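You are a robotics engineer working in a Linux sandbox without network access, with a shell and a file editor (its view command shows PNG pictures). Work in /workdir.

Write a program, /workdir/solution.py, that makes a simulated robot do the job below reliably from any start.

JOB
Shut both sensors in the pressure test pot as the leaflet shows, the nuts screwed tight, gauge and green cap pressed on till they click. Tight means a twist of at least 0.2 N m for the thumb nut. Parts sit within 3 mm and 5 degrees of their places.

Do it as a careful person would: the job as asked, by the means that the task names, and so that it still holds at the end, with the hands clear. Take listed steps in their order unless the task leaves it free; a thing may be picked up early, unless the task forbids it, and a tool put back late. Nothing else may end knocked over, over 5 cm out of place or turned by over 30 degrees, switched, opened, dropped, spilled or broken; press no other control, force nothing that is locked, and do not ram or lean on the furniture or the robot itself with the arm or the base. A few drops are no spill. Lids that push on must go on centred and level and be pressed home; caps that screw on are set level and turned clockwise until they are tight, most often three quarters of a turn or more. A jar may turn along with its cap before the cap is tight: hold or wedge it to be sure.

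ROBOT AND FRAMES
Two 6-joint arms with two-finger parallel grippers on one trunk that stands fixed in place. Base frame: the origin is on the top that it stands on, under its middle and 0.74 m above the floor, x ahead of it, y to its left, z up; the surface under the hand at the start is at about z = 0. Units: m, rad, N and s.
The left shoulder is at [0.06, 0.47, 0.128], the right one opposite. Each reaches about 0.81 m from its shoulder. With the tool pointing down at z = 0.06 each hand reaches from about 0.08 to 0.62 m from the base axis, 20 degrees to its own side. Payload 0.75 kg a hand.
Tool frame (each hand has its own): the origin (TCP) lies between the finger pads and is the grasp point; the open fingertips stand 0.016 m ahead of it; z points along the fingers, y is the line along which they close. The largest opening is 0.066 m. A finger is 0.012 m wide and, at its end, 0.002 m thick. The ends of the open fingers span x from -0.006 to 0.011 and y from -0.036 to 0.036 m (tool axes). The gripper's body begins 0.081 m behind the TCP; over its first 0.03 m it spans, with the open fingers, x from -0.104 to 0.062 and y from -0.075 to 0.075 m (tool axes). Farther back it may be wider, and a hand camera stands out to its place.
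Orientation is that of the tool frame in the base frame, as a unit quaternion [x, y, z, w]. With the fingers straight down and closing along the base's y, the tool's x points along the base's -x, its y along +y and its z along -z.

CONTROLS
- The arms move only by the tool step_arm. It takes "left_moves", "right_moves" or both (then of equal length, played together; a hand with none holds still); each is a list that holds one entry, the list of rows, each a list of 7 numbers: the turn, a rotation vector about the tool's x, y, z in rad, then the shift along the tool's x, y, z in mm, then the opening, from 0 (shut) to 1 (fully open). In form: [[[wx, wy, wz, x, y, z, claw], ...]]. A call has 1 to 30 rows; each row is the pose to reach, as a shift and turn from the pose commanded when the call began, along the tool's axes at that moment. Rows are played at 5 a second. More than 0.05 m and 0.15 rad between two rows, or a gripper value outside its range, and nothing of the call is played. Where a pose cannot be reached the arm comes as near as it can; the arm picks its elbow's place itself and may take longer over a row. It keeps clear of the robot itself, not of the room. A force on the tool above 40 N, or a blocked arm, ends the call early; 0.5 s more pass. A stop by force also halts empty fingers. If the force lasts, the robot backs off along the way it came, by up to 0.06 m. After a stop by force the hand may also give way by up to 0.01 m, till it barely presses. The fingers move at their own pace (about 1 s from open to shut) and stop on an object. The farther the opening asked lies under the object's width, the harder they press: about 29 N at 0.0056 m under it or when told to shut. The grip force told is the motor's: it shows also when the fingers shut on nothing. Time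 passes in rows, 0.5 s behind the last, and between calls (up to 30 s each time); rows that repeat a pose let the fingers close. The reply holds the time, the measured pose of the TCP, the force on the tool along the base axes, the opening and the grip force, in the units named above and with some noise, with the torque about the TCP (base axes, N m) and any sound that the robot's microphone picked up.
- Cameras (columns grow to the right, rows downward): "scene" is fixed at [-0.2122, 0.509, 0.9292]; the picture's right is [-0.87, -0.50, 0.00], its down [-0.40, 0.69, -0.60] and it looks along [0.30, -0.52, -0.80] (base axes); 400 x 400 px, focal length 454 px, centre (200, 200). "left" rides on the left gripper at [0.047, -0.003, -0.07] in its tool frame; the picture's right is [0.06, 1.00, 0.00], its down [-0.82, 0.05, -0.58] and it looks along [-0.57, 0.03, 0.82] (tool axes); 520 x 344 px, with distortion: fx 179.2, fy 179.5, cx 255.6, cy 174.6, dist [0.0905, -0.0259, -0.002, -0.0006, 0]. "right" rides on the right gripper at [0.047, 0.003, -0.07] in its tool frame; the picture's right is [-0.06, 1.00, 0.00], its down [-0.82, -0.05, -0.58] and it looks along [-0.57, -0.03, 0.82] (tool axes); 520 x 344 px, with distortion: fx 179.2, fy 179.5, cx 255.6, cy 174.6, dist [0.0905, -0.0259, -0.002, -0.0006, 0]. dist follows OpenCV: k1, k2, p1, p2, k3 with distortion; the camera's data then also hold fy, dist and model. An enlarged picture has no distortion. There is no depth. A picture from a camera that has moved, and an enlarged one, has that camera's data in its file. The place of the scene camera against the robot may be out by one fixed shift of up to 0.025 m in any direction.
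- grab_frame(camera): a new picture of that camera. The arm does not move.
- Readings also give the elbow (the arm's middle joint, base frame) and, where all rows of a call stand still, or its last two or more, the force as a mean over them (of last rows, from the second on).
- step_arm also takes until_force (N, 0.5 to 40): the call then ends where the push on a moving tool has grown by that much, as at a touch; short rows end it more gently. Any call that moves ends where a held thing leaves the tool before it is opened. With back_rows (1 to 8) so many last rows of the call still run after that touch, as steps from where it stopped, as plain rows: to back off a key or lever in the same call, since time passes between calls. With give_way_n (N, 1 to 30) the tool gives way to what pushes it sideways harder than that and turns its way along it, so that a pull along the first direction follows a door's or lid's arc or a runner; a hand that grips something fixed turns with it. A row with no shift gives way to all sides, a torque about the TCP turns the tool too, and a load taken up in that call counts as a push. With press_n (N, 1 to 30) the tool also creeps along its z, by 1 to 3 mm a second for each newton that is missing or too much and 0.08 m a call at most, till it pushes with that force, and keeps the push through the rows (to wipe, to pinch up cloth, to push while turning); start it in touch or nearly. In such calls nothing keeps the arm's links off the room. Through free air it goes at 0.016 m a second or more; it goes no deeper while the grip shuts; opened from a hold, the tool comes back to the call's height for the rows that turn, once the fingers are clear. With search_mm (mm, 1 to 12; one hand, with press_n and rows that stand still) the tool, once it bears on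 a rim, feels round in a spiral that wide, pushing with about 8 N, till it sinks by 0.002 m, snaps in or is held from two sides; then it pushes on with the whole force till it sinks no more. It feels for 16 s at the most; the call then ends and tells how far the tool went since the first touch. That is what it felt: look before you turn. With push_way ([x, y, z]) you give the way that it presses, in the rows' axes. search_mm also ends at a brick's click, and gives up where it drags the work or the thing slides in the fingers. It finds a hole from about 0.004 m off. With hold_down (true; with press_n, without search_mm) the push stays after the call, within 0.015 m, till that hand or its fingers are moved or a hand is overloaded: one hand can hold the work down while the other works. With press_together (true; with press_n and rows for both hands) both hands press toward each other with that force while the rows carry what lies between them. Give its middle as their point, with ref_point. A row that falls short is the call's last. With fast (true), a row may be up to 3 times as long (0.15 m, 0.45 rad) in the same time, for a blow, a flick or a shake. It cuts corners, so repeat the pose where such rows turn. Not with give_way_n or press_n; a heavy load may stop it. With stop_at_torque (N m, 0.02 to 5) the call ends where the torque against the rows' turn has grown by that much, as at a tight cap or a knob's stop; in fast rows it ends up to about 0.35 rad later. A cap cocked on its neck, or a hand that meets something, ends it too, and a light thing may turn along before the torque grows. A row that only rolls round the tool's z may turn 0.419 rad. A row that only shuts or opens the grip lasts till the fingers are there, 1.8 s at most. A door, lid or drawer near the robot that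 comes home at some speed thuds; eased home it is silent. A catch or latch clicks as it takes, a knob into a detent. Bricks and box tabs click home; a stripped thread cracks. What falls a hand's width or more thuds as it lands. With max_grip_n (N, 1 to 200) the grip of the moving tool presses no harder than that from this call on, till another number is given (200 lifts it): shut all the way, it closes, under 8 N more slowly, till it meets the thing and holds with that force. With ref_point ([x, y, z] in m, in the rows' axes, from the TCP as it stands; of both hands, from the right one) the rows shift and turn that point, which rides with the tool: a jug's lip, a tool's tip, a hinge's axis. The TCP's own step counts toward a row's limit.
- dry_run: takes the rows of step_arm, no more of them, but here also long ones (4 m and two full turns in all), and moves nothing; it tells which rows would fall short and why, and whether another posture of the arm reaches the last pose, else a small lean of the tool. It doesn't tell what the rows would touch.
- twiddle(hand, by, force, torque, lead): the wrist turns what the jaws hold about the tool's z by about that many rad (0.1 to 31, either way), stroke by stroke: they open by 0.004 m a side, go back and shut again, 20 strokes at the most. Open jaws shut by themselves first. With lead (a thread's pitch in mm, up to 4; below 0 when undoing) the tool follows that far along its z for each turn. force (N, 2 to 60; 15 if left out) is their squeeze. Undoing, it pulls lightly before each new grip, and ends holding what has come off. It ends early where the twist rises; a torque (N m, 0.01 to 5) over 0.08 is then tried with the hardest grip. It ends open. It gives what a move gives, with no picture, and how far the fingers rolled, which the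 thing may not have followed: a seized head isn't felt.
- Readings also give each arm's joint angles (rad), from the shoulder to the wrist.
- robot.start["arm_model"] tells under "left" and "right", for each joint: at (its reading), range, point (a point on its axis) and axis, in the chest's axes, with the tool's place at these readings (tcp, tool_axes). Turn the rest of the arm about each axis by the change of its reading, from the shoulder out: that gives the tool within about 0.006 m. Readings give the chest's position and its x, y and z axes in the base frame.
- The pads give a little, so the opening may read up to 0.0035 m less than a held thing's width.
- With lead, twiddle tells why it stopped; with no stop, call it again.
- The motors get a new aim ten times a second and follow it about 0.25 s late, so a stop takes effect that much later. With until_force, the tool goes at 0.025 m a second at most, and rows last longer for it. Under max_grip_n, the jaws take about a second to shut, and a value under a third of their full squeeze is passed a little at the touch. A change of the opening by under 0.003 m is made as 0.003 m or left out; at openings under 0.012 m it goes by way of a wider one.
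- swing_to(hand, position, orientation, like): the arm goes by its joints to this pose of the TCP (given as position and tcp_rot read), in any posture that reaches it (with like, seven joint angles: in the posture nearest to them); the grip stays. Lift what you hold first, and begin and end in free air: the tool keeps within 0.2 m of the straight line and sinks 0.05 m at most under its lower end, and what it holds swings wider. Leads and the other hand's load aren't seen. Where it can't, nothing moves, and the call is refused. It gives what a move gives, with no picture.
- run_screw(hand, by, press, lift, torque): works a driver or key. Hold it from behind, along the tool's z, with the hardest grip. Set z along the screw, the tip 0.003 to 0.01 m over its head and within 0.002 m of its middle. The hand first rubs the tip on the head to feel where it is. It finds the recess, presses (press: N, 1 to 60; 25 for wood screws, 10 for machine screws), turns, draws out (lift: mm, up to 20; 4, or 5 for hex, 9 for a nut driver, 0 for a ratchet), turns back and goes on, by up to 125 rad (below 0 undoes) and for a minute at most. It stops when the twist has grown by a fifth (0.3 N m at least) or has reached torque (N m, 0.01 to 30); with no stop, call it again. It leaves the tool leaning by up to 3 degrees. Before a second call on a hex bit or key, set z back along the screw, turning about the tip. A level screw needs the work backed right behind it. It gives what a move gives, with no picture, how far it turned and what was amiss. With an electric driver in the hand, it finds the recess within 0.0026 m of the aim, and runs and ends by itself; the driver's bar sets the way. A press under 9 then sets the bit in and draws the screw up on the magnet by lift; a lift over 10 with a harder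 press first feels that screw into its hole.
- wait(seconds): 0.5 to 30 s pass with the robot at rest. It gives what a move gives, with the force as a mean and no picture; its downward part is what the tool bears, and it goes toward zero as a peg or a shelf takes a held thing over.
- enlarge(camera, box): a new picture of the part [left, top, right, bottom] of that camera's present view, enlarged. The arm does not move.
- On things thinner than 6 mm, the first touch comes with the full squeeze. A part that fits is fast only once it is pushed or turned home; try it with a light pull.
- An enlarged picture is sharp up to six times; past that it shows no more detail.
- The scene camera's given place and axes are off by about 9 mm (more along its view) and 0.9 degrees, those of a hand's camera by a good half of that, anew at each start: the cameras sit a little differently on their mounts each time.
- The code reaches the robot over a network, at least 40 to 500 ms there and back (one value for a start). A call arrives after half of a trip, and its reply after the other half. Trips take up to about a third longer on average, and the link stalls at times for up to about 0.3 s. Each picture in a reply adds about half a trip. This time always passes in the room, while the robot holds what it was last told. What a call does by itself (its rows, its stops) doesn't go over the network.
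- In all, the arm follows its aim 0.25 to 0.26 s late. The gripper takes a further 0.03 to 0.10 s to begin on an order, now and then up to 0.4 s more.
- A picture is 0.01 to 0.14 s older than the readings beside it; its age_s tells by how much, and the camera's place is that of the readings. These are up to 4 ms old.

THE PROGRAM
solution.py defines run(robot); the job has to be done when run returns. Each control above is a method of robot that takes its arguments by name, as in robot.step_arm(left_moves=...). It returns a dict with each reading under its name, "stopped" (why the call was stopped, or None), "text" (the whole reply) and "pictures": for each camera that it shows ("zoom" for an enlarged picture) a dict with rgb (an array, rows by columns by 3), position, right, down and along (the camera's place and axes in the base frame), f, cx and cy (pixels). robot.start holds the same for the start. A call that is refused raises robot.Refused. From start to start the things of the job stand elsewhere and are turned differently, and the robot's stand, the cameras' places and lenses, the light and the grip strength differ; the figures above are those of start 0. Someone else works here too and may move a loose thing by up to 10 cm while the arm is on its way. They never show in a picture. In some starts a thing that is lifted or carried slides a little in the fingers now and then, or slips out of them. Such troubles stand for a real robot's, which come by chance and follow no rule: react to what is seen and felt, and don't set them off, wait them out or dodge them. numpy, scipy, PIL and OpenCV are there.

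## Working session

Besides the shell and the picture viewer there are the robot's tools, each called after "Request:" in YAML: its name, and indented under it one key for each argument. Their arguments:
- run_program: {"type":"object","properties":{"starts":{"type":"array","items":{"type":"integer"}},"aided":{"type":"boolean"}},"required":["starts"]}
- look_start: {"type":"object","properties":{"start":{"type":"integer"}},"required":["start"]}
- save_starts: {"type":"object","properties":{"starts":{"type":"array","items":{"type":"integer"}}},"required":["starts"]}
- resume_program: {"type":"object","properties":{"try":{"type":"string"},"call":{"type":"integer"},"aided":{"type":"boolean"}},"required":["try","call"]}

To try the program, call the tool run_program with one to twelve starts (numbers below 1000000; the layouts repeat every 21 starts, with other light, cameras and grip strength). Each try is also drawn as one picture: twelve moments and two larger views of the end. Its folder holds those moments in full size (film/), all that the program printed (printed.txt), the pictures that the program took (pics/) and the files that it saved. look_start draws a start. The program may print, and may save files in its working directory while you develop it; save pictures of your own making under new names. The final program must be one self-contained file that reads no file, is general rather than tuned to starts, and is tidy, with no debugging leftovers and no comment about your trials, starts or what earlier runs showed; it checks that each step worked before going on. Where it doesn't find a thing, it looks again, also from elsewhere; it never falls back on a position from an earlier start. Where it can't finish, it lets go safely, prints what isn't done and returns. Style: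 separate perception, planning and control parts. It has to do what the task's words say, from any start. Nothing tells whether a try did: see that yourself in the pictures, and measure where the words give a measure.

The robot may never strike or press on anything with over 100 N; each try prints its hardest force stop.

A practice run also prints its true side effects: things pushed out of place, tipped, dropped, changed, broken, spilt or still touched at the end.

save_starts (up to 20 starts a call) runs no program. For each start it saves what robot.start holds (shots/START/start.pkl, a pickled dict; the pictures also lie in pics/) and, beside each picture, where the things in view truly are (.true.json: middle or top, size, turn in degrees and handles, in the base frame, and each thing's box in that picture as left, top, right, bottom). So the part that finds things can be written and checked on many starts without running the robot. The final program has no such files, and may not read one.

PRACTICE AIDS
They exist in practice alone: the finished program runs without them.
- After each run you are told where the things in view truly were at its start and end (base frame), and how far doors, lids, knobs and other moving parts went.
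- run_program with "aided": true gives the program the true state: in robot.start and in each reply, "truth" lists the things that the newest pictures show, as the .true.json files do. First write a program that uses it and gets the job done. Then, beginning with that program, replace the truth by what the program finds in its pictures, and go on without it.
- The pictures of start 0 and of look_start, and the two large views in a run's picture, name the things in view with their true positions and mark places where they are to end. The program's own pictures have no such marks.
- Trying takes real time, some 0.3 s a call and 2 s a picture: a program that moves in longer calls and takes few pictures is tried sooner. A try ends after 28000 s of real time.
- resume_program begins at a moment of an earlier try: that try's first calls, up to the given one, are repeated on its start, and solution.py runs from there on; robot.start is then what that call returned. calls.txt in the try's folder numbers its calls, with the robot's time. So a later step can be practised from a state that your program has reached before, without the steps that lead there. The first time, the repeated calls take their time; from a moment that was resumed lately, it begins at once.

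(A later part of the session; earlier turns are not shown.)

```bash
cd /workdir && cat src/g_job.py
```

```text
# ======================================================================
# The job: the leaflet's steps, each one checked before the next.
# ======================================================================

class Job:
    TRIES = 8
    NUT_OPENING = 42.0
    TWIST = 0.33
    # What a hand looks at on its side of the table: the spot, and its distance, elevation and swing.
    OUTLOOKS = [((150, 230, 0), 340, 72, 0), ((200, 200, 0), 330, 60, -45), ((120, 200, 0), 330, 80, 50),
                ((200, 0, 30), 330, 55, 0)]
    SPOTS = list(itertools.product((20, 160, 300), (-400, -260, -110, 110, 260, 400)))

    def __init__(self, robot):
        self.robot, self.belief = robot, Belief(robot.start)
        self.eyes = Eyes(robot, self.belief)
        self.arms = {}
        self.arms.update({hand: Arm(robot, self.belief, hand, self.arms) for hand in HANDS})
        self.homes = dict(self.belief.joints)
        self.finder, self.origins, self.places, self.clicked = None, {}, {}, set()
        self.steps = [('make room round the base', self.make_room, 'base')]
        self.steps += [('put in the ' + name, self.place, name) for name in list(SEATS)[:7]]
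        for name in NUTS:
            self.steps += [('put on ' + name, self.place, name), ('run down ' + name, self.run_down, name)]
        self.steps += [('tighten ' + name, self.tighten, name) for name in NUTS * 2]
        self.steps += [('press on the ' + name, self.place, name) for name in ('gauge', 'cap')]

    def do(self):
        self.get_bearings()
        while self.steps:
            self.attempt(*self.steps[0][1:])
            self.steps.pop(0)

    def attempt(self, step, name):
        for tries in range(self.TRIES):
            try:
                if tries:
                    self.recover(name, tries - 1)
                return step(name)
            except (Trouble, self.robot.Refused) as trouble:
                print('Trouble:', trouble)
        raise Trouble('all tries with the %s have failed' % name)

    # ---- looking

    def visit(self, hand, target, *choices, reserved=(), **more):
        """Moves a hand to where its camera sees the target; tells whether there is such a place."""
        q = Room(self.belief, hand, reserved=reserved).viewpoint(np.array(target, float), *choices, **more)
        if q is not None:
            self.arms[hand].go(q)
            self.arms[hand].set_opening(OPEN)
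        return q is not None

    def get_bearings(self):
        """Surveys the table; if the pictures do not agree with each other, anew and with the other hand first."""
        for tries, needed in enumerate((0.7, 0.7, 0.6, 0.4)):
            try:
                return self.survey(HANDS[::(-1) ** tries], needed)
            except (Trouble, self.robot.Refused) as trouble:
                print('Trouble:', trouble)
        raise Trouble('the table cannot be surveyed')

    def survey(self, hands, needed):
        """Finds all parts, and with them the errors of the arms and cameras."""
        self.belief.forget()
        for hand, arm in self.arms.items():
            arm.anchor()
            self.eyes.measure_fingers(hand)
        self.finder, views = Finder(self.belief, self.eyes), []
        for hand in hands:
            side = 1 if hand == 'left' else -1
            for target, distance, elevation, swing in self.OUTLOOKS:
                if self.visit(hand, np.multiply(target, (1, side, 1)), [distance, distance + 40], [elevation],
                              turns=[side * swing]):
                    views.append(self.eyes.view(hand))
                    self.finder.take_stock(views[-1])
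                    if len(views) in (2, 4, 6):
                        self.finder.review(views)
        if self.finder.review(views) < needed:
            raise Trouble('the pictures of the table do not agree')
        views.append(self.eyes.view('scene'))
        self.finder.take_stock(views[-1], [])
        self.finder.place_leaflet(views)
        self.eyes.denied.clear()
        self.search(STOCK)
        self.belief.clutter.append((self.belief.where('lower seal'), SEAL_REST))

    def look_down(self, spot, variant):
        """A whole picture of the table round a spot, or None."""
        hand = min(HANDS[::1 if spot[1] > 0 else -1], key=lambda hand: len(self.belief.carried_by(hand)))
        turns = np.roll((0, 35, -35, 70, -70), -variant)
        there = self.visit(hand, (*spot, 0), (270, 310, 360), (85, 75, 62), turns=turns)
        return self.eyes.view(hand) if there else None

    def search(self, names, near=(150, 0)):
        """Looks over the table, beginning near a spot, until each of these parts has been seen twice."""
        belief = self.belief
        spots = sorted(self.SPOTS, key=lambda spot: length(np.subtract(spot, near)))
        for look in range(len(spots) + 8):
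            missing = self.finder.missing(names)
            if not missing or not spots:
                break
            guessed = [name for name in missing if name in belief.parts]
            spot = belief.where(guessed[look % len(guessed)])[:2, 3] if guessed and look % 3 < 2 else spots.pop(0)
            view = self.look_down(spot, look)
            if view:
                self.finder.take_stock(view, names)
        lost = [name for name in names if name not in belief.parts]
        if lost:
            raise Trouble('the %s is not to be found' % ', '.join(lost))

    def locate(self, name, variant):
        """Finds a part that may have fallen, however it lies, beginning where it was last."""
        self.belief.parts.pop(name, None)
        near, examined = self.belief.where(name)[:2, 3], []
        for look, spot in enumerate(sorted([near, *self.SPOTS], key=lambda spot: length(spot - near))):
            view = self.look_down(spot, variant + look)
            for lead in self.finder.leads(view, name) if view else []:
                if all(length(lead - other) > 20 for other in examined):
                    examined.append(lead)
                    if self.examine(name, lead):
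                        return
        raise Trouble('the %s is not to be found' % name)

    def examine(self, name, point):
        """Looks closely at a point from several sides, and tells whether the part is there."""
        radius, views = SHAPES[kind_of(name)].radius, []
        near, far = HANDS[::1 if point[1] > 0 else -1]
        for hand, turns in ((near, (75, 60, 90, 45)), (near, (0, 20, -20)), (near, (-75, -60, -90, -45)),
                            (far, (0, 20, -20, 40, -40))):
            if not self.belief.carried_by(hand) and self.visit(
                    hand, point, radius + np.array([170, 200, 240, 290]), (50, 60, 42, 70), turns=turns):
                views.append(self.eyes.view(hand, point + (1.3 * radius + 12) * np.vstack([np.eye(3), -np.eye(3)])))
                self.finder.fit_known(views[-1])
        return len(views) >= 2 and self.finder.identify(name, views, point)

    def make_way(self, worker, work=()):
        """Parks the other hand where it sees the pot from the side and is clear of the worker at these poses."""
        belief, hand = self.belief, other_than(worker)
        postures = [q for q in (belief.joints_for(worker, T) for T in work) if q is not None]
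        reserved = [body for q in postures for body in belief.arm_bodies(worker, q)]
        if not self.visit(hand, apply(belief.where('base'), (0, 0, 70)), (300, 340, 400, 470), (33, 42, 55),
                          reserved=reserved):
            self.arms[hand].go(self.homes[hand])

    def sees(self, *names, first=HANDS[0]):
        """Looks with both hands' cameras, then closer at each part that is amiss. Tells whether all were seen."""
        hands = first, other_than(first)
        seen = self.eyes.look(hands[0], *names) | self.eyes.look(hands[1], *names)
        return all(name in seen or len(names) > 1 and any(name in self.eyes.look(hand, name) for hand in hands)
                   for name in names)

    def loose_parts(self):
        return [name for name in STOCK if name in self.belief.parts and self.belief.parents[name] is None]

    # ---- taking a part

    def refind(self, name):
        """Makes sure of this part, and of the loose parts that pictures have denied."""
        doubtful = [other for other in self.loose_parts() if other in self.eyes.denied]
        for other in doubtful:
            self.finder.distrust(other)
        self.search(sorted({name, *doubtful}, key=STOCK.index), self.belief.where(name)[:2, 3])

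    def make_room(self, name):
        """Draws the empty base by a rod away from the robot's mast, if no hand would fit in at the inlet."""
        belief = self.belief
        self.refind(name)
        T = belief.where(name)
        short = min(35.0, 126 - length(apply(T, INLET)[:2]))
        place = pose(short * unit(T[:3, 3] * (1, 1, 0))) @ T
        plan = (short > 8 and has_room(belief, name, place, 10)
                and plan_transfer(rooms_for(belief, name), name, T, place, ON_TABLE))
        if not plan:
            return
        arm = self.grip(name, plan, ON_TABLE)
        belief.attach(name, None)
        drawn = place @ inverse(T)
        arm.glide(drawn @ arm.tool, 2.0, free=False)
        arm.relax()
        self.release(arm, name, drawn @ self.origins[name], None)
        if not self.sees(name, first=arm.hand):
            raise Trouble('the %s is not where it was drawn' % name)

    def fetch(self, name):
        """Picks the part up with the hand that can place it; if none can, it is first set down where one can."""
        seat = SEATS[name]
        for _ in range(4):
            self.refind(name)
            place = self.belief.where('base') @ seat.place
            plan, direct = plan_fetching(self.belief, name, place, seat)
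            if direct:
                self.places[name] = seat.place @ inverse(place) @ plan[2]
                return self.pick(name, plan, seat)
            self.set_aside(self.pick(name, plan, ON_TABLE), name)
        raise Trouble('the %s cannot be gripped as it has to be' % name)

    def grip(self, name, plan, seat):
        """Shuts the fingers on a part as planned, and gives the arm that holds it."""
        belief, handling, (hand, grasp, place) = self.belief, HANDLING[kind_of(name)], plan
        arm = self.arms[hand]
        self.make_way(hand, [shift(z=height) @ T @ grasp for T, heights in (
            (belief.where(name), (0, 60)), (place, (0, seat.rise))) for height in heights])
        way = way_back(arm.chain, belief.where(name) @ grasp)
        arm.go(arm.joints_for(pose(handling.headroom * way) @ belief.where(name) @ grasp, afresh=True))
        arm.set_opening(handling.opening)
        for height in (26, 0):
            if name not in self.eyes.look(hand, name):
                raise Trouble('the %s is not where it was' % name)
            T = pose(height * way) @ belief.where(name) @ grasp
            arm.glide(pose(8 * way) @ T)
            arm.settle(T, 1.0 if height == 0 else 3.0, way)
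        arm.set_opening(0.0, max_grip_n=200)
        if not -4.5 < arm.width - handling.width < 2.5:
            raise Trouble('the fingers missed the %s' % name)
        self.origins[name] = belief.where(name)
        belief.attach(name, hand)
        aside = apply(belief.mean[name] @ grasp, FINGERTIP)[1]
        belief.mean[name] = shift(y=-aside) @ belief.mean[name]
        belief.loosen(name, spread(2, 0.7))
        return arm

    def pick(self, name, plan, seat):
        arm = self.grip(name, plan, seat)
        for step in way_out(self.belief, name):
            arm.glide(pose(step) @ arm.tool, min(10.0, length(step) / 3))
        if not self.holds(arm, name):
            raise Trouble('the %s is not in the hand' % name)
        return arm

    def holds(self, arm, name):
        if arm.width < max(1.0, HANDLING[kind_of(name)].width - 5):
            return False
        if name in self.eyes.look(arm.hand, name):
            return True
        self.belief.unsettle(name, 1.5)
        return self.sees(name, first=other_than(arm.hand))

    # ---- placing a part

    def aim(self, name, place, height):
        """The tool's pose with the held part this high over its place."""
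        return self.belief.where('base') @ shift(z=height) @ place @ inverse(self.belief.mean[name])

    def offset(self, name):
        """Where the part is against its place."""
        return self.belief.between('base', name)[:3, 3] - SEATS[name].place[:3, 3]

    def inspect(self, arm, name):
        """Measures the held part against the pot; a small one gets a picture of its own."""
        self.belief.loosen(name, spread(0.3, 0.15))
        measured = SHAPES[kind_of(name)].radius < 20 and name in self.eyes.look(arm.hand, name)
        if not self.sees(*['base'] if measured else [name, 'base'], first=arm.hand):
            raise Trouble('the %s is not seen over the pot' % name)

    def place(self, name):
        """Brings a part from where it is to its place in the pot."""
        seat = SEATS[name]
        if self.is_lodged(name):
            self.tamp(name)
        if self.is_seated(name) and not seat.clicks or name in self.clicked and self.is_in_pot(name):
            return
        if self.belief.parents[name] not in HANDS:
            self.fetch(name)
        arm = self.arms[self.belief.parents[name]]
        place = self.carry_over(arm, name)
        arm.settle(self.aim(name, place, self.offset(name)[2]), 1.5)
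        arm.glide(self.aim(name, place, seat.rim + (12 if name == 'lower seal' else 7)), 7.0)
        if name == 'lower seal':
            self.hook_on(arm, name, place)
        else:
            self.insert(arm, name, place)
        if seat.clicks:
            self.press_home(arm, name, place)
        self.release(arm, name, shift(z=seat.rest) @ place)
        if not self.sees(name, 'base', first=arm.hand):
            raise Trouble('the %s is not seen in its place' % name)
        if self.is_lodged(name):
            self.tamp(name)
        if not self.is_seated(name):
            raise Trouble('the %s is not in its place' % name)

    def carry_over(self, arm, name):
        """Carries the held part over its place, minding how it has slid in the fingers. Gives its pose to be."""
        belief, seat = self.belief, SEATS[name]
        for there in (False, True):
            planned = belief.where('base') @ self.places.setdefault(name, seat.place)
            place = plan_placing(belief, name, planned, seat)
            if place is None and kind_of(name) not in UNSTEADY:
                self.set_aside(arm, name)
                raise Trouble('the %s has to be gripped anew' % name)
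            turned = place is not None and not np.allclose(place, planned)
            if turned:
                self.places[name] = inverse(belief.where('base')) @ place
                self.make_way(arm.hand, [self.aim(name, self.places[name], height) for height in (0, seat.rise)])
            if turned or not there:
                arm.go(arm.joints_for(self.aim(name, self.places[name], seat.rise), afresh=True))
                self.inspect(arm, name)
        return self.places[name]

    def set_aside(self, arm, name):
        """Sets the held part down outside the pot: on a free spot of the table, or else where it was taken."""
        belief, seat = self.belief, SEATS[name]
        place = plan_parking(belief, name, belief.where('base') @ seat.place, seat)
        place = self.origins[name] if place is None else place
        self.make_way(arm.hand, [shift(z=height) @ place @ inverse(belief.mean[name]) for height in (0, 60)])
        arm.go(arm.joints_for(shift(z=30) @ place @ inverse(belief.mean[name]), afresh=True))
        if not self.holds(arm, name):
            raise Trouble('the %s is not in the hand' % name)
        T = place @ inverse(belief.mean[name])
        arm.glide(shift(z=12) @ T, 5.0)
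        arm.settle(shift(z=5) @ T, 2.0)
        arm.glide(T, 2.0, free=False)
        self.release(arm, name, place, None)
        if not self.sees(name, first=arm.hand):
            raise Trouble('the %s is not where it was set down' % name)

    def is_in_pot(self, name):
        return name in self.belief.parts and self.belief.parents[name] == 'base'

    def is_seated(self, name):
        if not self.is_in_pot(name):
            return False
        offset, tilt = self.offset(name), tilt_of(self.belief.between('base', name))
        tilt_allowed = 3.0 if name in ('lower seal', 'barrel', 'lid') else 4.5 if name != 'cap' else 8.0
        return length(offset[:2]) < 2.5 and offset[2] < SEATS[name].rest + 2.5 and tilt < tilt_allowed * DEG

    def is_lodged(self, name):
        """Whether a seal sits askew on its seat."""
        return ('seal' in name and self.is_in_pot(name) and not self.is_seated(name)
                and length(self.offset(name)[:2]) < 4.5 and self.offset(name)[2] < 10.5)

    def tamp(self, name):
        """Presses a lodged seal down with the shut fingertips."""
        belief, seat = self.belief, SEATS[name]
        plan = plan_tamping(belief, name) or plan_tamping(belief, name, 3.0)
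        if plan is None:
            raise Trouble('no hand can press the %s down' % name)
        arm, spot = self.arms[plan[0]], plan[1]
        self.make_way(arm.hand, [belief.where('base') @ shift(z=height) @ spot for height in (0, seat.rise)])
        arm.go(arm.joints_for(belief.where('base') @ shift(z=seat.rise) @ spot, afresh=True))
        arm.set_opening(0.0, max_grip_n=15)
        self.sees('base', first=arm.hand)
        arm.glide(belief.where('base') @ shift(z=28) @ spot, 7.0)
        self.sees('base', first=arm.hand)
        arm.settle(belief.where('base') @ shift(z=20) @ spot, 0.8)
        arm.glide(belief.where('base') @ spot, 2.5, free=False)
        arm.push(belief.where('base') @ spot, 6, FINGERTIP)
        arm.relax()
        arm.glide(shift(z=40) @ arm.tool, free=False)
        belief.put(name, seat.place, spread(2, 1.5), 'base')
        if not self.sees(name, 'base', first=arm.hand):
            raise Trouble('the %s is not seen in its place' % name)

    def hook_on(self, arm, name, place):
        """A finger does not fit between ring and boss, so the far side is hooked on and the near side let fall."""
        drop, grasp = SEATS[name].drop, inverse(self.belief.mean[name])
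        near = unit(apply(place @ grasp, FINGERTIP) * (1, 1, 0))
        hooked = place @ SEATS[name].tipping(grasp)
        arm.settle(self.aim(name, hooked, 23), 1.0)
        self.inspect(arm, name)
        arm.settle(self.aim(name, hooked, 21), 0.8)
        arm.glide(self.aim(name, hooked, drop + 3), 3.0, free=False)
        arm.glide(self.aim(name, pose(0.8 * near) @ hooked, drop), 2.0, free=False)

    def insert(self, arm, name, place):
        """Pecks in a widening spiral until the part goes past the rim of its seat, then lowers it without force."""
        seat, bias = SEATS[name], np.zeros(3)
        depth, levels = min(seat.rim - seat.drop, 3.5), [seat.rim]
        for peck in range(24):
            reach = 0.4 * np.sqrt(max(0, peck - 3))
            aside = reach * compass(2.4 * peck)
            sought = pose(aside) @ place @ turn(z=reach / 150 * np.sin(1.7 * peck))
            if peck % 2 == 0:
                if peck:
                    arm.glide(shift(z=6) @ arm.tool, free=False)
                self.inspect(arm, name)
                arm.settle(self.aim(name, sought, seat.rim + 3), 1.0)
            arm.approach(self.aim(name, pose(bias) @ sought, seat.rim + 0.5), 4.0, free=False)
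            offset = self.offset(name)
            if offset[2] < max(seat.rim, np.median(levels)) - 0.55 * depth or length(offset[:2]) < seat.centred:
                break
            levels.append(offset[2])
            bias -= 0.3 * (offset - aside) * (1, 1, 0)
        else:
            raise Trouble('the %s does not go in' % name)
        if self.offset(name)[2] > seat.drop + 1:
            arm.glide(self.aim(name, sought, seat.drop - 0.5), 3.0, free=False)
        self.inspect(arm, name)
        if self.offset(name)[2] > seat.drop + 2.5 or length(self.offset(name)[:2]) > 4:
            raise Trouble('the %s is not in' % name)

    def press_home(self, arm, name, place):
        """Presses harder and harder, easing off in between, until the part clicks."""
        arm.heard = ''
        for force in (8, 13, 17, 20, 8, 22, 8, 24):
            clicked = 'snap' in arm.heard or 'click' in arm.heard
            arm.push(self.aim(name, place, max(0.0, self.offset(name)[2] - 2)), 12 if clicked else force,
                     self.belief.mean[name][:3, 3])
            if clicked or self.offset(name)[2] < -6 or length(self.offset(name)[:2]) > 7:
                break
        arm.relax()
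        if 'snap' not in arm.heard and 'click' not in arm.heard:
            raise Trouble('the %s did not click' % name)
        self.clicked.add(name)

    def release(self, arm, name, place, parent='base'):
        arm.set_opening(HANDLING[kind_of(name)].loose)
        self.belief.put(name, place, spread(2, 1.5) if parent else sliding(place, 3, 3, 0.4), parent)
        arm.glide(shift(z=HANDLING[kind_of(name)].headroom - 15) @ arm.tool, free=False)

    # ---- screwing the nuts down

    def gap_under(self, name):
        return self.belief.between('lid', name)[2, 3] - LID_TOP

    def on_nut(self, hand, name, roll=None):
        """The tool's pose upright on the nut, with the wrist at this roll."""
        belief = self.belief
        T = pose(belief.where(name)[:3, 3], belief.where('base')[:3, :3]) @ shift(z=4.5 + FINGERTIP[2]) @ DOWN
        if roll is None:
            return T
        q = belief.joints_for(hand, T)
        if q is None:
            raise Trouble('the %s hand cannot reach the %s' % (hand, name))
        return belief.tool_at(hand, belief.chains[hand].rolled(q, roll))

    def take_station(self, name):
        """Brings the hand that can turn the nut farthest in one stroke over it. Gives its arm and that span."""
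        belief = self.belief
        options = []
        for room in rooms_for(belief, name):
            low, high, strain = room.sweep(self.on_nut(room.hand, name), self.NUT_OPENING, 35)
            if high - low > 0.8 and strain < np.inf:
                away = length(belief.between(name, room.hand)[:2, 3])
                options.append((high - low - strain - away / 250, room.hand, low, high))
        if not options:
            raise Trouble('no hand can turn the %s' % name)
        _, hand, low, high = max(options)
        arm = self.arms[hand]
        self.make_way(hand, [self.on_nut(hand, name, roll) for roll in np.linspace(low, high, 8)])
        arm.go(arm.joints_for(shift(z=35) @ self.on_nut(hand, name, low), afresh=True))
        arm.set_opening(self.NUT_OPENING)
        if not self.sees(name, 'base', first=hand):
            raise Trouble('the %s is not on its rod' % name)
        arm.glide(shift(z=8) @ self.on_nut(hand, name, low))
        return arm, low, high

    def stroke(self, arm, name, low, angle, pace, **limits):
        """Winds the wrist back, grips the nut and turns it clockwise. Tells whether the twist stopped that."""
        belief = self.belief
        if arm.wound > low + 0.05:
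            arm.roll(low - arm.wound)
        arm.settle(self.on_nut(arm.hand, name, low), 1.2)
        arm.opening = 0.0
        arm.roll(angle, pace, **limits)
        stop, turned, width = arm.stop, arm.wound - low, arm.width
        arm.set_opening(self.NUT_OPENING)
        if not 19 < width < 27:
            raise Trouble('the fingers missed the %s' % name)
        belief.mean[name] = shift(z=-min(turned / (2 * np.pi), max(0.0, self.gap_under(name)))) @ belief.mean[name]
        belief.loosen(name, spread(0.2, (0.1, 0.1, 0.2)))
        belief.loosen('base', spread((0, 0, 1), (1, 1, 0)))
        if 'base' not in self.eyes.look(other_than(arm.hand), 'base', name):
            self.eyes.look(arm.hand, 'base', name)
        return 'torque' in stop or 'twist' in stop

    def run_down(self, name):
        """Stops short of the lid: one nut that bears on it alone would lever it up."""
        if not self.is_in_pot(name):
            self.place(name)
        arm, low, high = self.take_station(name)
        for _ in range(int(50 / (high - low))):
            if self.gap_under(name) < 1.2:
                return arm.glide(shift(z=35) @ arm.tool, free=False)
            angle = min(high - low, 2 * np.pi * (self.gap_under(name) - 0.8))
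            self.stroke(arm, name, low, angle, 0.41, stop_at_torque=0.15, max_grip_n=12)
        raise Trouble('the %s does not run down' % name)

    def tighten(self, name):
        if not self.is_in_pot(name):
            self.run_down(name)
        arm, low, high = self.take_station(name)
        angle = min(high - low, 2.7)
        for _ in range(int(20 / angle)):
            stalled = self.stroke(arm, name, low, angle, 0.15, stop_at_torque=self.TWIST, max_grip_n=200)
            if stalled and self.gap_under(name) < 1.0:
                return arm.glide(shift(z=35) @ arm.tool, free=False)
        raise Trouble('the %s does not get tight' % name)

    # ---- when something has gone wrong

    def back_off(self, arm, name=None):
        """Lifts a hand straight out of the work; a part that it no longer holds is forgotten."""
        belief = self.belief
        arm.relax()
        for held in belief.carried_by(arm.hand):
            if not self.holds(arm, held):
                belief.attach(held, None)
                del belief.parts[held]
        if not belief.carried_by(arm.hand) and arm.opening < 1:
            arm.set_opening(HANDLING[kind_of(name)].loose if name else OPEN)
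        for _ in range(8):
            if Room(belief, arm.hand).gaps(arm.joints, arm.width).min() > 10 and belief.where(arm.hand)[2, 3] > 60:
                break
            arm.glide(pose(25 * way_back(arm.chain, arm.tool)) @ arm.tool, free=False)

    def recover(self, name, variant):
        """Gets the hands clear and finds out where the pot and the part are now."""
        belief = self.belief
        for arm in self.arms.values():
            self.back_off(arm, name)
        if name == 'base' or 'base' in self.eyes.denied:
            self.find_pot()
        if name == 'base' or name in belief.parts and belief.parents[name] in HANDS:
            return
        if name in self.places and not self.is_in_pot(name) and length(self.offset(name)[:2]) < 15:
            belief.put(name, shift(z=SEATS[name].rest) @ self.places[name], spread(3, 2), 'base')
        if not (self.is_in_pot(name) and self.beholds(name)):
            self.locate(name, variant)
            if length(self.offset(name)[:2]) < 6 and self.offset(name)[2] < SEATS[name].rim + 6:
                belief.attach(name, 'base')

    def beholds(self, name):
        """Whether a part of the pot is seen, from where the hands are or from elsewhere."""
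        if self.sees(name, 'base'):
            return True
        for hand, elevation in itertools.product(HANDS, (70, 40)):
            if not self.belief.carried_by(hand) and self.visit(
                    hand, self.belief.where(name)[:3, 3], (240, 290, 340), (elevation, elevation + 10)):
                if name in self.eyes.look(hand, name, 'base'):
                    return True
        return False

    def find_pot(self):
        """Seeks the pot anew if it is not where it was; what is in it goes along."""
        belief = self.belief
        if self.beholds('base'):
            return
        T = belief.where('base')
        contents = {name: belief.parts.pop(name) for name in belief.carried_by('base')}
        del belief.parts['base']
        try:
            self.search(['base'], T[:2, 3])
        finally:
            belief.parts.update(contents)
            if 'base' not in belief.parts:
                belief.put('base', T, spread((0.2, 0.2, 5), (8, 8, 0.4)))

    def retire(self):
        """Sets down what a hand still holds, and takes the hands away."""
        belief = self.belief
        for hand, arm in self.arms.items():
            try:
                self.back_off(arm)
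                for name in belief.carried_by(hand):
                    self.set_aside(arm, name)
                arm.go(self.homes[hand])
            except Exception as trouble:
                print('Trouble:', trouble)


def run(robot):
    job = Job(robot)
    try:
        job.do()
    except Exception as trouble:
        print('Giving up:', trouble)
    job.retire()
    print('Not done: ' + ', '.join(step[0] for step in job.steps) if job.steps else 'The pot is shut.')
```

```bash
cd /workdir && cat m.sh; ls runs/055_start0 | head -30; grep -n 'look' runs/055_start0/log.txt | sed -n '/\[385/,/\[412/p' | cut -c1-250 | head -40; cat src/b_parts.py
```

```text
#!/bin/bash
# m.sh run cols n1 n2 ... : montage of fit pictures (f) or raw (prefix r)
python3 - "$@" <<'PY'
import sys,cv2,glob,numpy as np
sys.path.insert(0,'/workdir')
if any(a[0]=='r' for a in sys.argv[3:]):
    from lab import replay
    R={n:r.get('file') for n,k,kw,r in replay(sys.argv[1])}
run=glob.glob('/workdir/runs/%s*'%sys.argv[1])[0]; cols=int(sys.argv[2]); ims=[]
for a in sys.argv[3:]:
    f=R[int(a[1:])] if a[0]=='r' else '%s/fit_%03d.jpg'%(run,int(a))
    im=cv2.imread(f); im=np.zeros((347,520,3),np.uint8) if im is None else im; im=cv2.resize(im,(520,347)) if im.shape[:2]!=(347,520) else im
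    im=(255*(im/255.)**0.75).astype(np.uint8); cv2.putText(im,a,(3,14),0,0.5,(0,255,255),1); ims.append(im)
while len(ims)%cols: ims.append(ims[0]*0)
cv2.imwrite('/workdir/v/a.png',np.vstack([np.hstack(ims[i:i+cols]) for i in range(0,len(ims),cols)]))
PY
calls.txt
cp_15.pkl
cp_16.pkl
cp_17.pkl
cp_18.pkl
cp_19.pkl
cp_20.pkl
cp_21.pkl
cp_22.pkl
film
film.png
fit_006.jpg
fit_008.jpg
fit_010.jpg
fit_012.jpg
fit_014.jpg
fit_016.jpg
fit_018.jpg
fit_020.jpg
fit_021.jpg
fit_025.jpg
fit_028.jpg
fit_034.jpg
fit_043.jpg
fit_056.jpg
fit_059.jpg
fit_064.jpg
fit_066.jpg
fit_067.jpg
fit_074.jpg


# ======================================================================
# The parts and the robot: their sizes and looks.
# ======================================================================

HANDS = ('left', 'right')
OPEN = 66.0
FINGERTIP = np.array([3.5, 0.0, 14.56])

# How a face stands out: by its lightness, its red against green and its blue against green (all as
# logarithms), and how much a step in lightness of either sign counts as well.
SKINS = {
    'ground': (0, 0, 0, 0), 'robot': (-1, 0, 0, 0), 'black': (-1, 0, 0, 0), 'hole': (-1, 0, 0, 0),
    'white': (1, 0, 0, 0), 'red': (0, 1, 0, 0), 'green': (0, -1, -0.5, 0), 'blue': (0, -0.7, 0.7, 0),
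    'yellow': (0, 0, -1, 0), 'yellow top': (1, 0, -1, 0), 'brass': (0, 0.3, -1, 0), 'wood': (0, 1, -0.5, 0),
    'steel': (0, 0, 1.5, 0.6), 'steel top': (0, 0, 1.5, 0.6), 'glass': (0, -3, 1, 0.2),
    'paper': (0, 0, 1.5, 0.2),
}
SKIN_NUMBER = {skin: number for number, skin in enumerate(SKINS)}
SKIN_WEIGHTS = np.array(list(SKINS.values()), float)

RODS = [62 * compass(angle * DEG) for angle in (90, 210, 330)]
ROD_TOP = 130.0
INLET = np.array([0.0, -91.1, 0.0])
INLET_TOP = 35.2
SLOT = 10.05
LID_TOP = 13.2

SHAPES = {
    'base': Shape(
        Round('steel', 74, 1, 13.3), Round('steel', 74, 13.3, 14, top_radius=73.3, top='steel top'),
        Round('steel', 44.5, 14, 24), Round('steel', 44.5, 24, 26, top_radius=42.5, top='steel top'),
        block('steel', (-13.5, 13.5), (-103.7, -70), (0, 14.1), top='steel top'),
        Round('brass', 6.5, 14.1, 24.1, INLET), Round('brass', 3.7, 24.1, INLET_TOP - 0.7, INLET),
        Round('brass', 3.7, INLET_TOP - 0.7, INLET_TOP, INLET, top_radius=3),
        *[Round('steel', 3, 14, ROD_TOP - 3, rod) for rod in RODS],
        *[Round('steel', 2.5, ROD_TOP - 3, ROD_TOP, rod, top_radius=2) for rod in RODS]),
    'lower seal': Shape(Round('black', 52.5, 0, 6, bore=45.5)),
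    'upper seal': Shape(Round('red', 54, 5.7, 8, bore=45.4), Round('red', 54, 0, 5.7, bore=50.5)),
    'cradle': Shape(
        block('yellow', (-37, 37), (-21, 21), (0, 5)),
        *[block('yellow', (-37, 37), y, (5, 20), top='yellow top') for y in ((-21, -16.5), (-3.6, 3.6), (16.5, 21))],
        *[block('yellow', x, (-21, 21), (5, 20), top='yellow top') for x in ((-37, -34.6), (34.6, 37))]),
    'sensor': Shape(slab('black', 68, 9.9, 30.5, 9), slab('black', 68, 11.7, 30.5, 9, 0.9),
                    Round('steel', 5.5, 30.5, 34.5), Round('steel', 4.35, 34.5, 55.5), Round('steel', 3.6, 55.5, 68)),
    'barrel': Shape(Round('glass', 50, 0, 90, bore=45.3)),
    'lid': Shape(
        Round('blue', 44.5, 0, 6), Round('blue', 72, 6, 12.2), Round('blue', 72, 12.2, 13.2, top_radius=71),
        Round('brass', 10.9, 13.2, 34.7), Round('brass', 10.9, 34.7, 35, top_radius=10.6),
        Round('hole', 4.3, 35, 35.02), *[Round('hole', 3.55, 13.2, 13.22, rod) for rod in RODS]),
    'nut': Shape(Round('brass', 7.5, 0, 5), Round('brass', 12.3, 5, 14), Round('brass', 12.3, 14, 15, top_radius=11.5),
                 Round('hole', 3.3, -0.02, 0), roughness=0.2),
    'gauge': Shape(Round('brass', 4, 0, 12), Round('brass', 7.6, 12, 20),
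                   Round('black', 24.9, 20.5, 42.3), Round('black', 24.9, 42.3, 43, top_radius=24.2),
                   Round('white', 22.85, 43, 43.02)),
    'cap': Shape(Round('green', 6.7, 0, 13), Round('green', 6.7, 13, 14, top_radius=5.9),
                 Round('hole', 3.9, -0.02, 0), roughness=0.14),
    'holder': Shape(block('wood', (-75, 75), (-34, 34), (0, 16))),
    'leaflet': Shape(block('paper', (-210, 210), (-97, 97), (0, 265), top_y=(34, 42))),
}

MAST = [(np.eye(4), Shape(Round('robot', 52, 0, 62), Round('robot', 35, 62, 106))),
        link((-3, 0, 100), (-195, 0, 710), 23)]
ARM_FOOT = Shape(Round('robot', 122, 29, 91))
SEAL_REST = Shape(Round('wood', 64, -9, -2))


def across(side, opening, inner, outer):
    return tuple(sorted((side * (opening / 2 + inner), side * (opening / 2 + outer))))


def finger(side, opening, spare=0.0):
    """One finger in the tool's frame; `spare` makes it that much stouter."""
    return block('robot', (-23.3 - spare, 20 + spare), across(side, opening, 6 - spare, 28.8 + spare),
                 (-45, 14.56 + spare), top_x=(-1.46 - spare, 8.54 + spare),
                 top_y=across(side, opening, -0.1 - spare, 1.56 + spare))


@functools.lru_cache(None)
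def gripper(opening):
    """The fingers, and the rest of the hand with its cameras, for an opening in whole mm."""
    return Shape(finger(1, opening, 0.4), finger(-1, opening, 0.4)), Shape(
        *[block('robot', (-25, 27), across(side, opening, 4, 30), (-73, -40)) for side in (1, -1)],
        *[block('robot', rail, (-75, 75), (-82, -73)) for rail in ((-19, -9), (9, 19))],
        block('robot', (-19, 19), (-76, 76), (-93, -81)),
        block('robot', (-25, 25), (-76, 76), (-102, -92)),
        block('robot', (-41, -19), (-13, 13), (-135, -84.5)),
        block('robot', (-110, -45), (-26, 26), (-145, -99)),
        block('robot', (19, 45), (-7, 7), (-97, -83)),
        block('robot', (44, 62), (-11.5, 11.5), (-97, -72.5)),
        Round('robot', 42, -225, -102))


def kind_of(name):
    return name.rstrip(' 123')


def other_than(hand):
    return HANDS[1 - HANDS.index(hand)]
```

```bash
cd /workdir && ls runs/055_start0/fit_* | sed 's/.*fit_//' | tr '\n' ' ' | cut -c1-1500; echo; awk '/^\[37[1-9]|^\[38|^\[39|^\[40/' runs/055_start0/log.txt | cut -c1-330 | head -70
```

```text
006.jpg 008.jpg 010.jpg 012.jpg 014.jpg 016.jpg 018.jpg 020.jpg 021.jpg 025.jpg 028.jpg 034.jpg 043.jpg 056.jpg 059.jpg 064.jpg 066.jpg 067.jpg 074.jpg 075.jpg 082.jpg 083.jpg 087.jpg 090.jpg 095.jpg 1001.jpg 1002.jpg 1007.jpg 1008.jpg 1015.jpg 1016.jpg 1024.jpg 1025.jpg 1031.jpg 1032.jpg 1038.jpg 1039.jpg 104.jpg 1044.jpg 1045.jpg 1052.jpg 1056.jpg 1062.jpg 1063.jpg 116.jpg 119.jpg 124.jpg 126.jpg 127.jpg 130.jpg 131.jpg 139.jpg 140.jpg 143.jpg 144.jpg 147.jpg 148.jpg 153.jpg 156.jpg 161.jpg 163.jpg 164.jpg 168.jpg 169.jpg 174.jpg 175.jpg 180.jpg 181.jpg 184.jpg 185.jpg 189.jpg 192.jpg 198.jpg 200.jpg 201.jpg 204.jpg 205.jpg 209.jpg 210.jpg 213.jpg 214.jpg 219.jpg 222.jpg 227.jpg 236.jpg 246.jpg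 249.jpg 254.jpg 256.jpg 257.jpg 260.jpg 261.jpg 270.jpg 271.jpg 274.jpg 275.jpg 280.jpg 286.jpg 299.jpg 302.jpg 307.jpg 316.jpg 329.jpg 332.jpg 337.jpg 339.jpg 340.jpg 343.jpg 344.jpg 348.jpg 349.jpg 352.jpg 353.jpg 360.jpg 363.jpg 368.jpg 377.jpg 390.jpg 393.jpg 398.jpg 400.jpg 401.jpg 404.jpg 405.jpg 410.jpg 411.jpg 416.jpg 417.jpg 423.jpg 424.jpg 431.jpg 432.jpg 438.jpg 439.jpg 444.jpg 445.jpg 452.jpg 453.jpg 459.jpg 460.jpg 466.jpg 467.jpg 472.jpg 473.jpg 478.jpg 479.jpg 485.jpg 488.jpg 489.jpg 492.jpg 493.jpg 503.jpg 504.jpg 509.jpg 510.jpg 517.jpg 518.jpg 525.jpg 526.jpg 532.jpg 533.jpg 538.jpg 539.jpg 546.jpg 547.jpg 552.jpg 553.jpg 559.jpg 560.jpg 565.jpg 566.jpg 572.jpg 573.jpg 579.jpg 582.jpg 583.jpg 586.jpg 587.jpg 592.jpg 593.jpg 599.jpg 600.jpg 605.jpg 606.jpg 611.jpg 61

[371|858s] Trouble: INJECTED lid at [ 273. -192.  148.]
[371|858s] recover lid believed [ 262.48 -133.71  161.48] right truth [([0.272, -0.191, 0.018], 0)]
[377|870s]   stock right 
[377|870s]   votes {'upper seal': np.int64(5), 'lower seal': np.int64(6), 'cradle': np.int64(5), 'barrel': np.int64(5), 'base': 12, 'lid': 1, 'gauge': 5, 'nut 1': 5, 'nut 2': 4, 'nut 3': 4, 'cap': 5, 'holder': 1, 'sensor 1': 5, 'sensor 2': 5}
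[385|895s] identify lid True 4 lead [ 271.77 -189.25   17.51] at [ 272.06 -191.47   16.51] tilt 0 sil 1.78 245/4/t0 truth [([0.272, -0.191, 0.018], 0)]
[385|895s] pick lid right at [ 268.65 -191.4    32.58] lean 0 to [210.48 -21.8  107.56]
[390|917s]   look right lid:167/0.74/3
[393|922s]   look right lid:195/0.81/3
[398|931s]   look right lid:175/0.74/0
[398|931s] held: width 21.6 vs plan [ 0.32  0.11 -0.01 -0.42  0.08  0.61]
[400|938s]   look right !base:0/0.00/0 lid:184/0.82/0
[401|938s]   look left base:276/0.78/1 !lid:137/0.46/8
[401|938s] inspect lid [ 1.8  -0.95 31.56] tilt 0.77 change [-0.2   0.26  0.4  -0.18 -0.09 -1.77]
[404|945s]   look right !base:0/0.00/0 lid:183/0.80/0
[405|945s]   look left base:278/0.82/1 !lid:141/0.49/8
[405|945s] inspect lid [-0.78 -1.23 22.74] tilt 0.16 change [-0.01 -0.03 -0.07  0.03  0.03 -0.04]
[407|953s]   peck lid [-1.27 -0.33 17.4 ] F [0.9, 2.0, -1.5]
[408|956s]   peck lid [-1.13 -1.38 17.25] F [0.8, 3.4, 1.2]
```

```bash
cd /workdir && ./m.sh 055_start0 3 363 368 390 398 400 401 404 405 411
```

```text
(no output)
```

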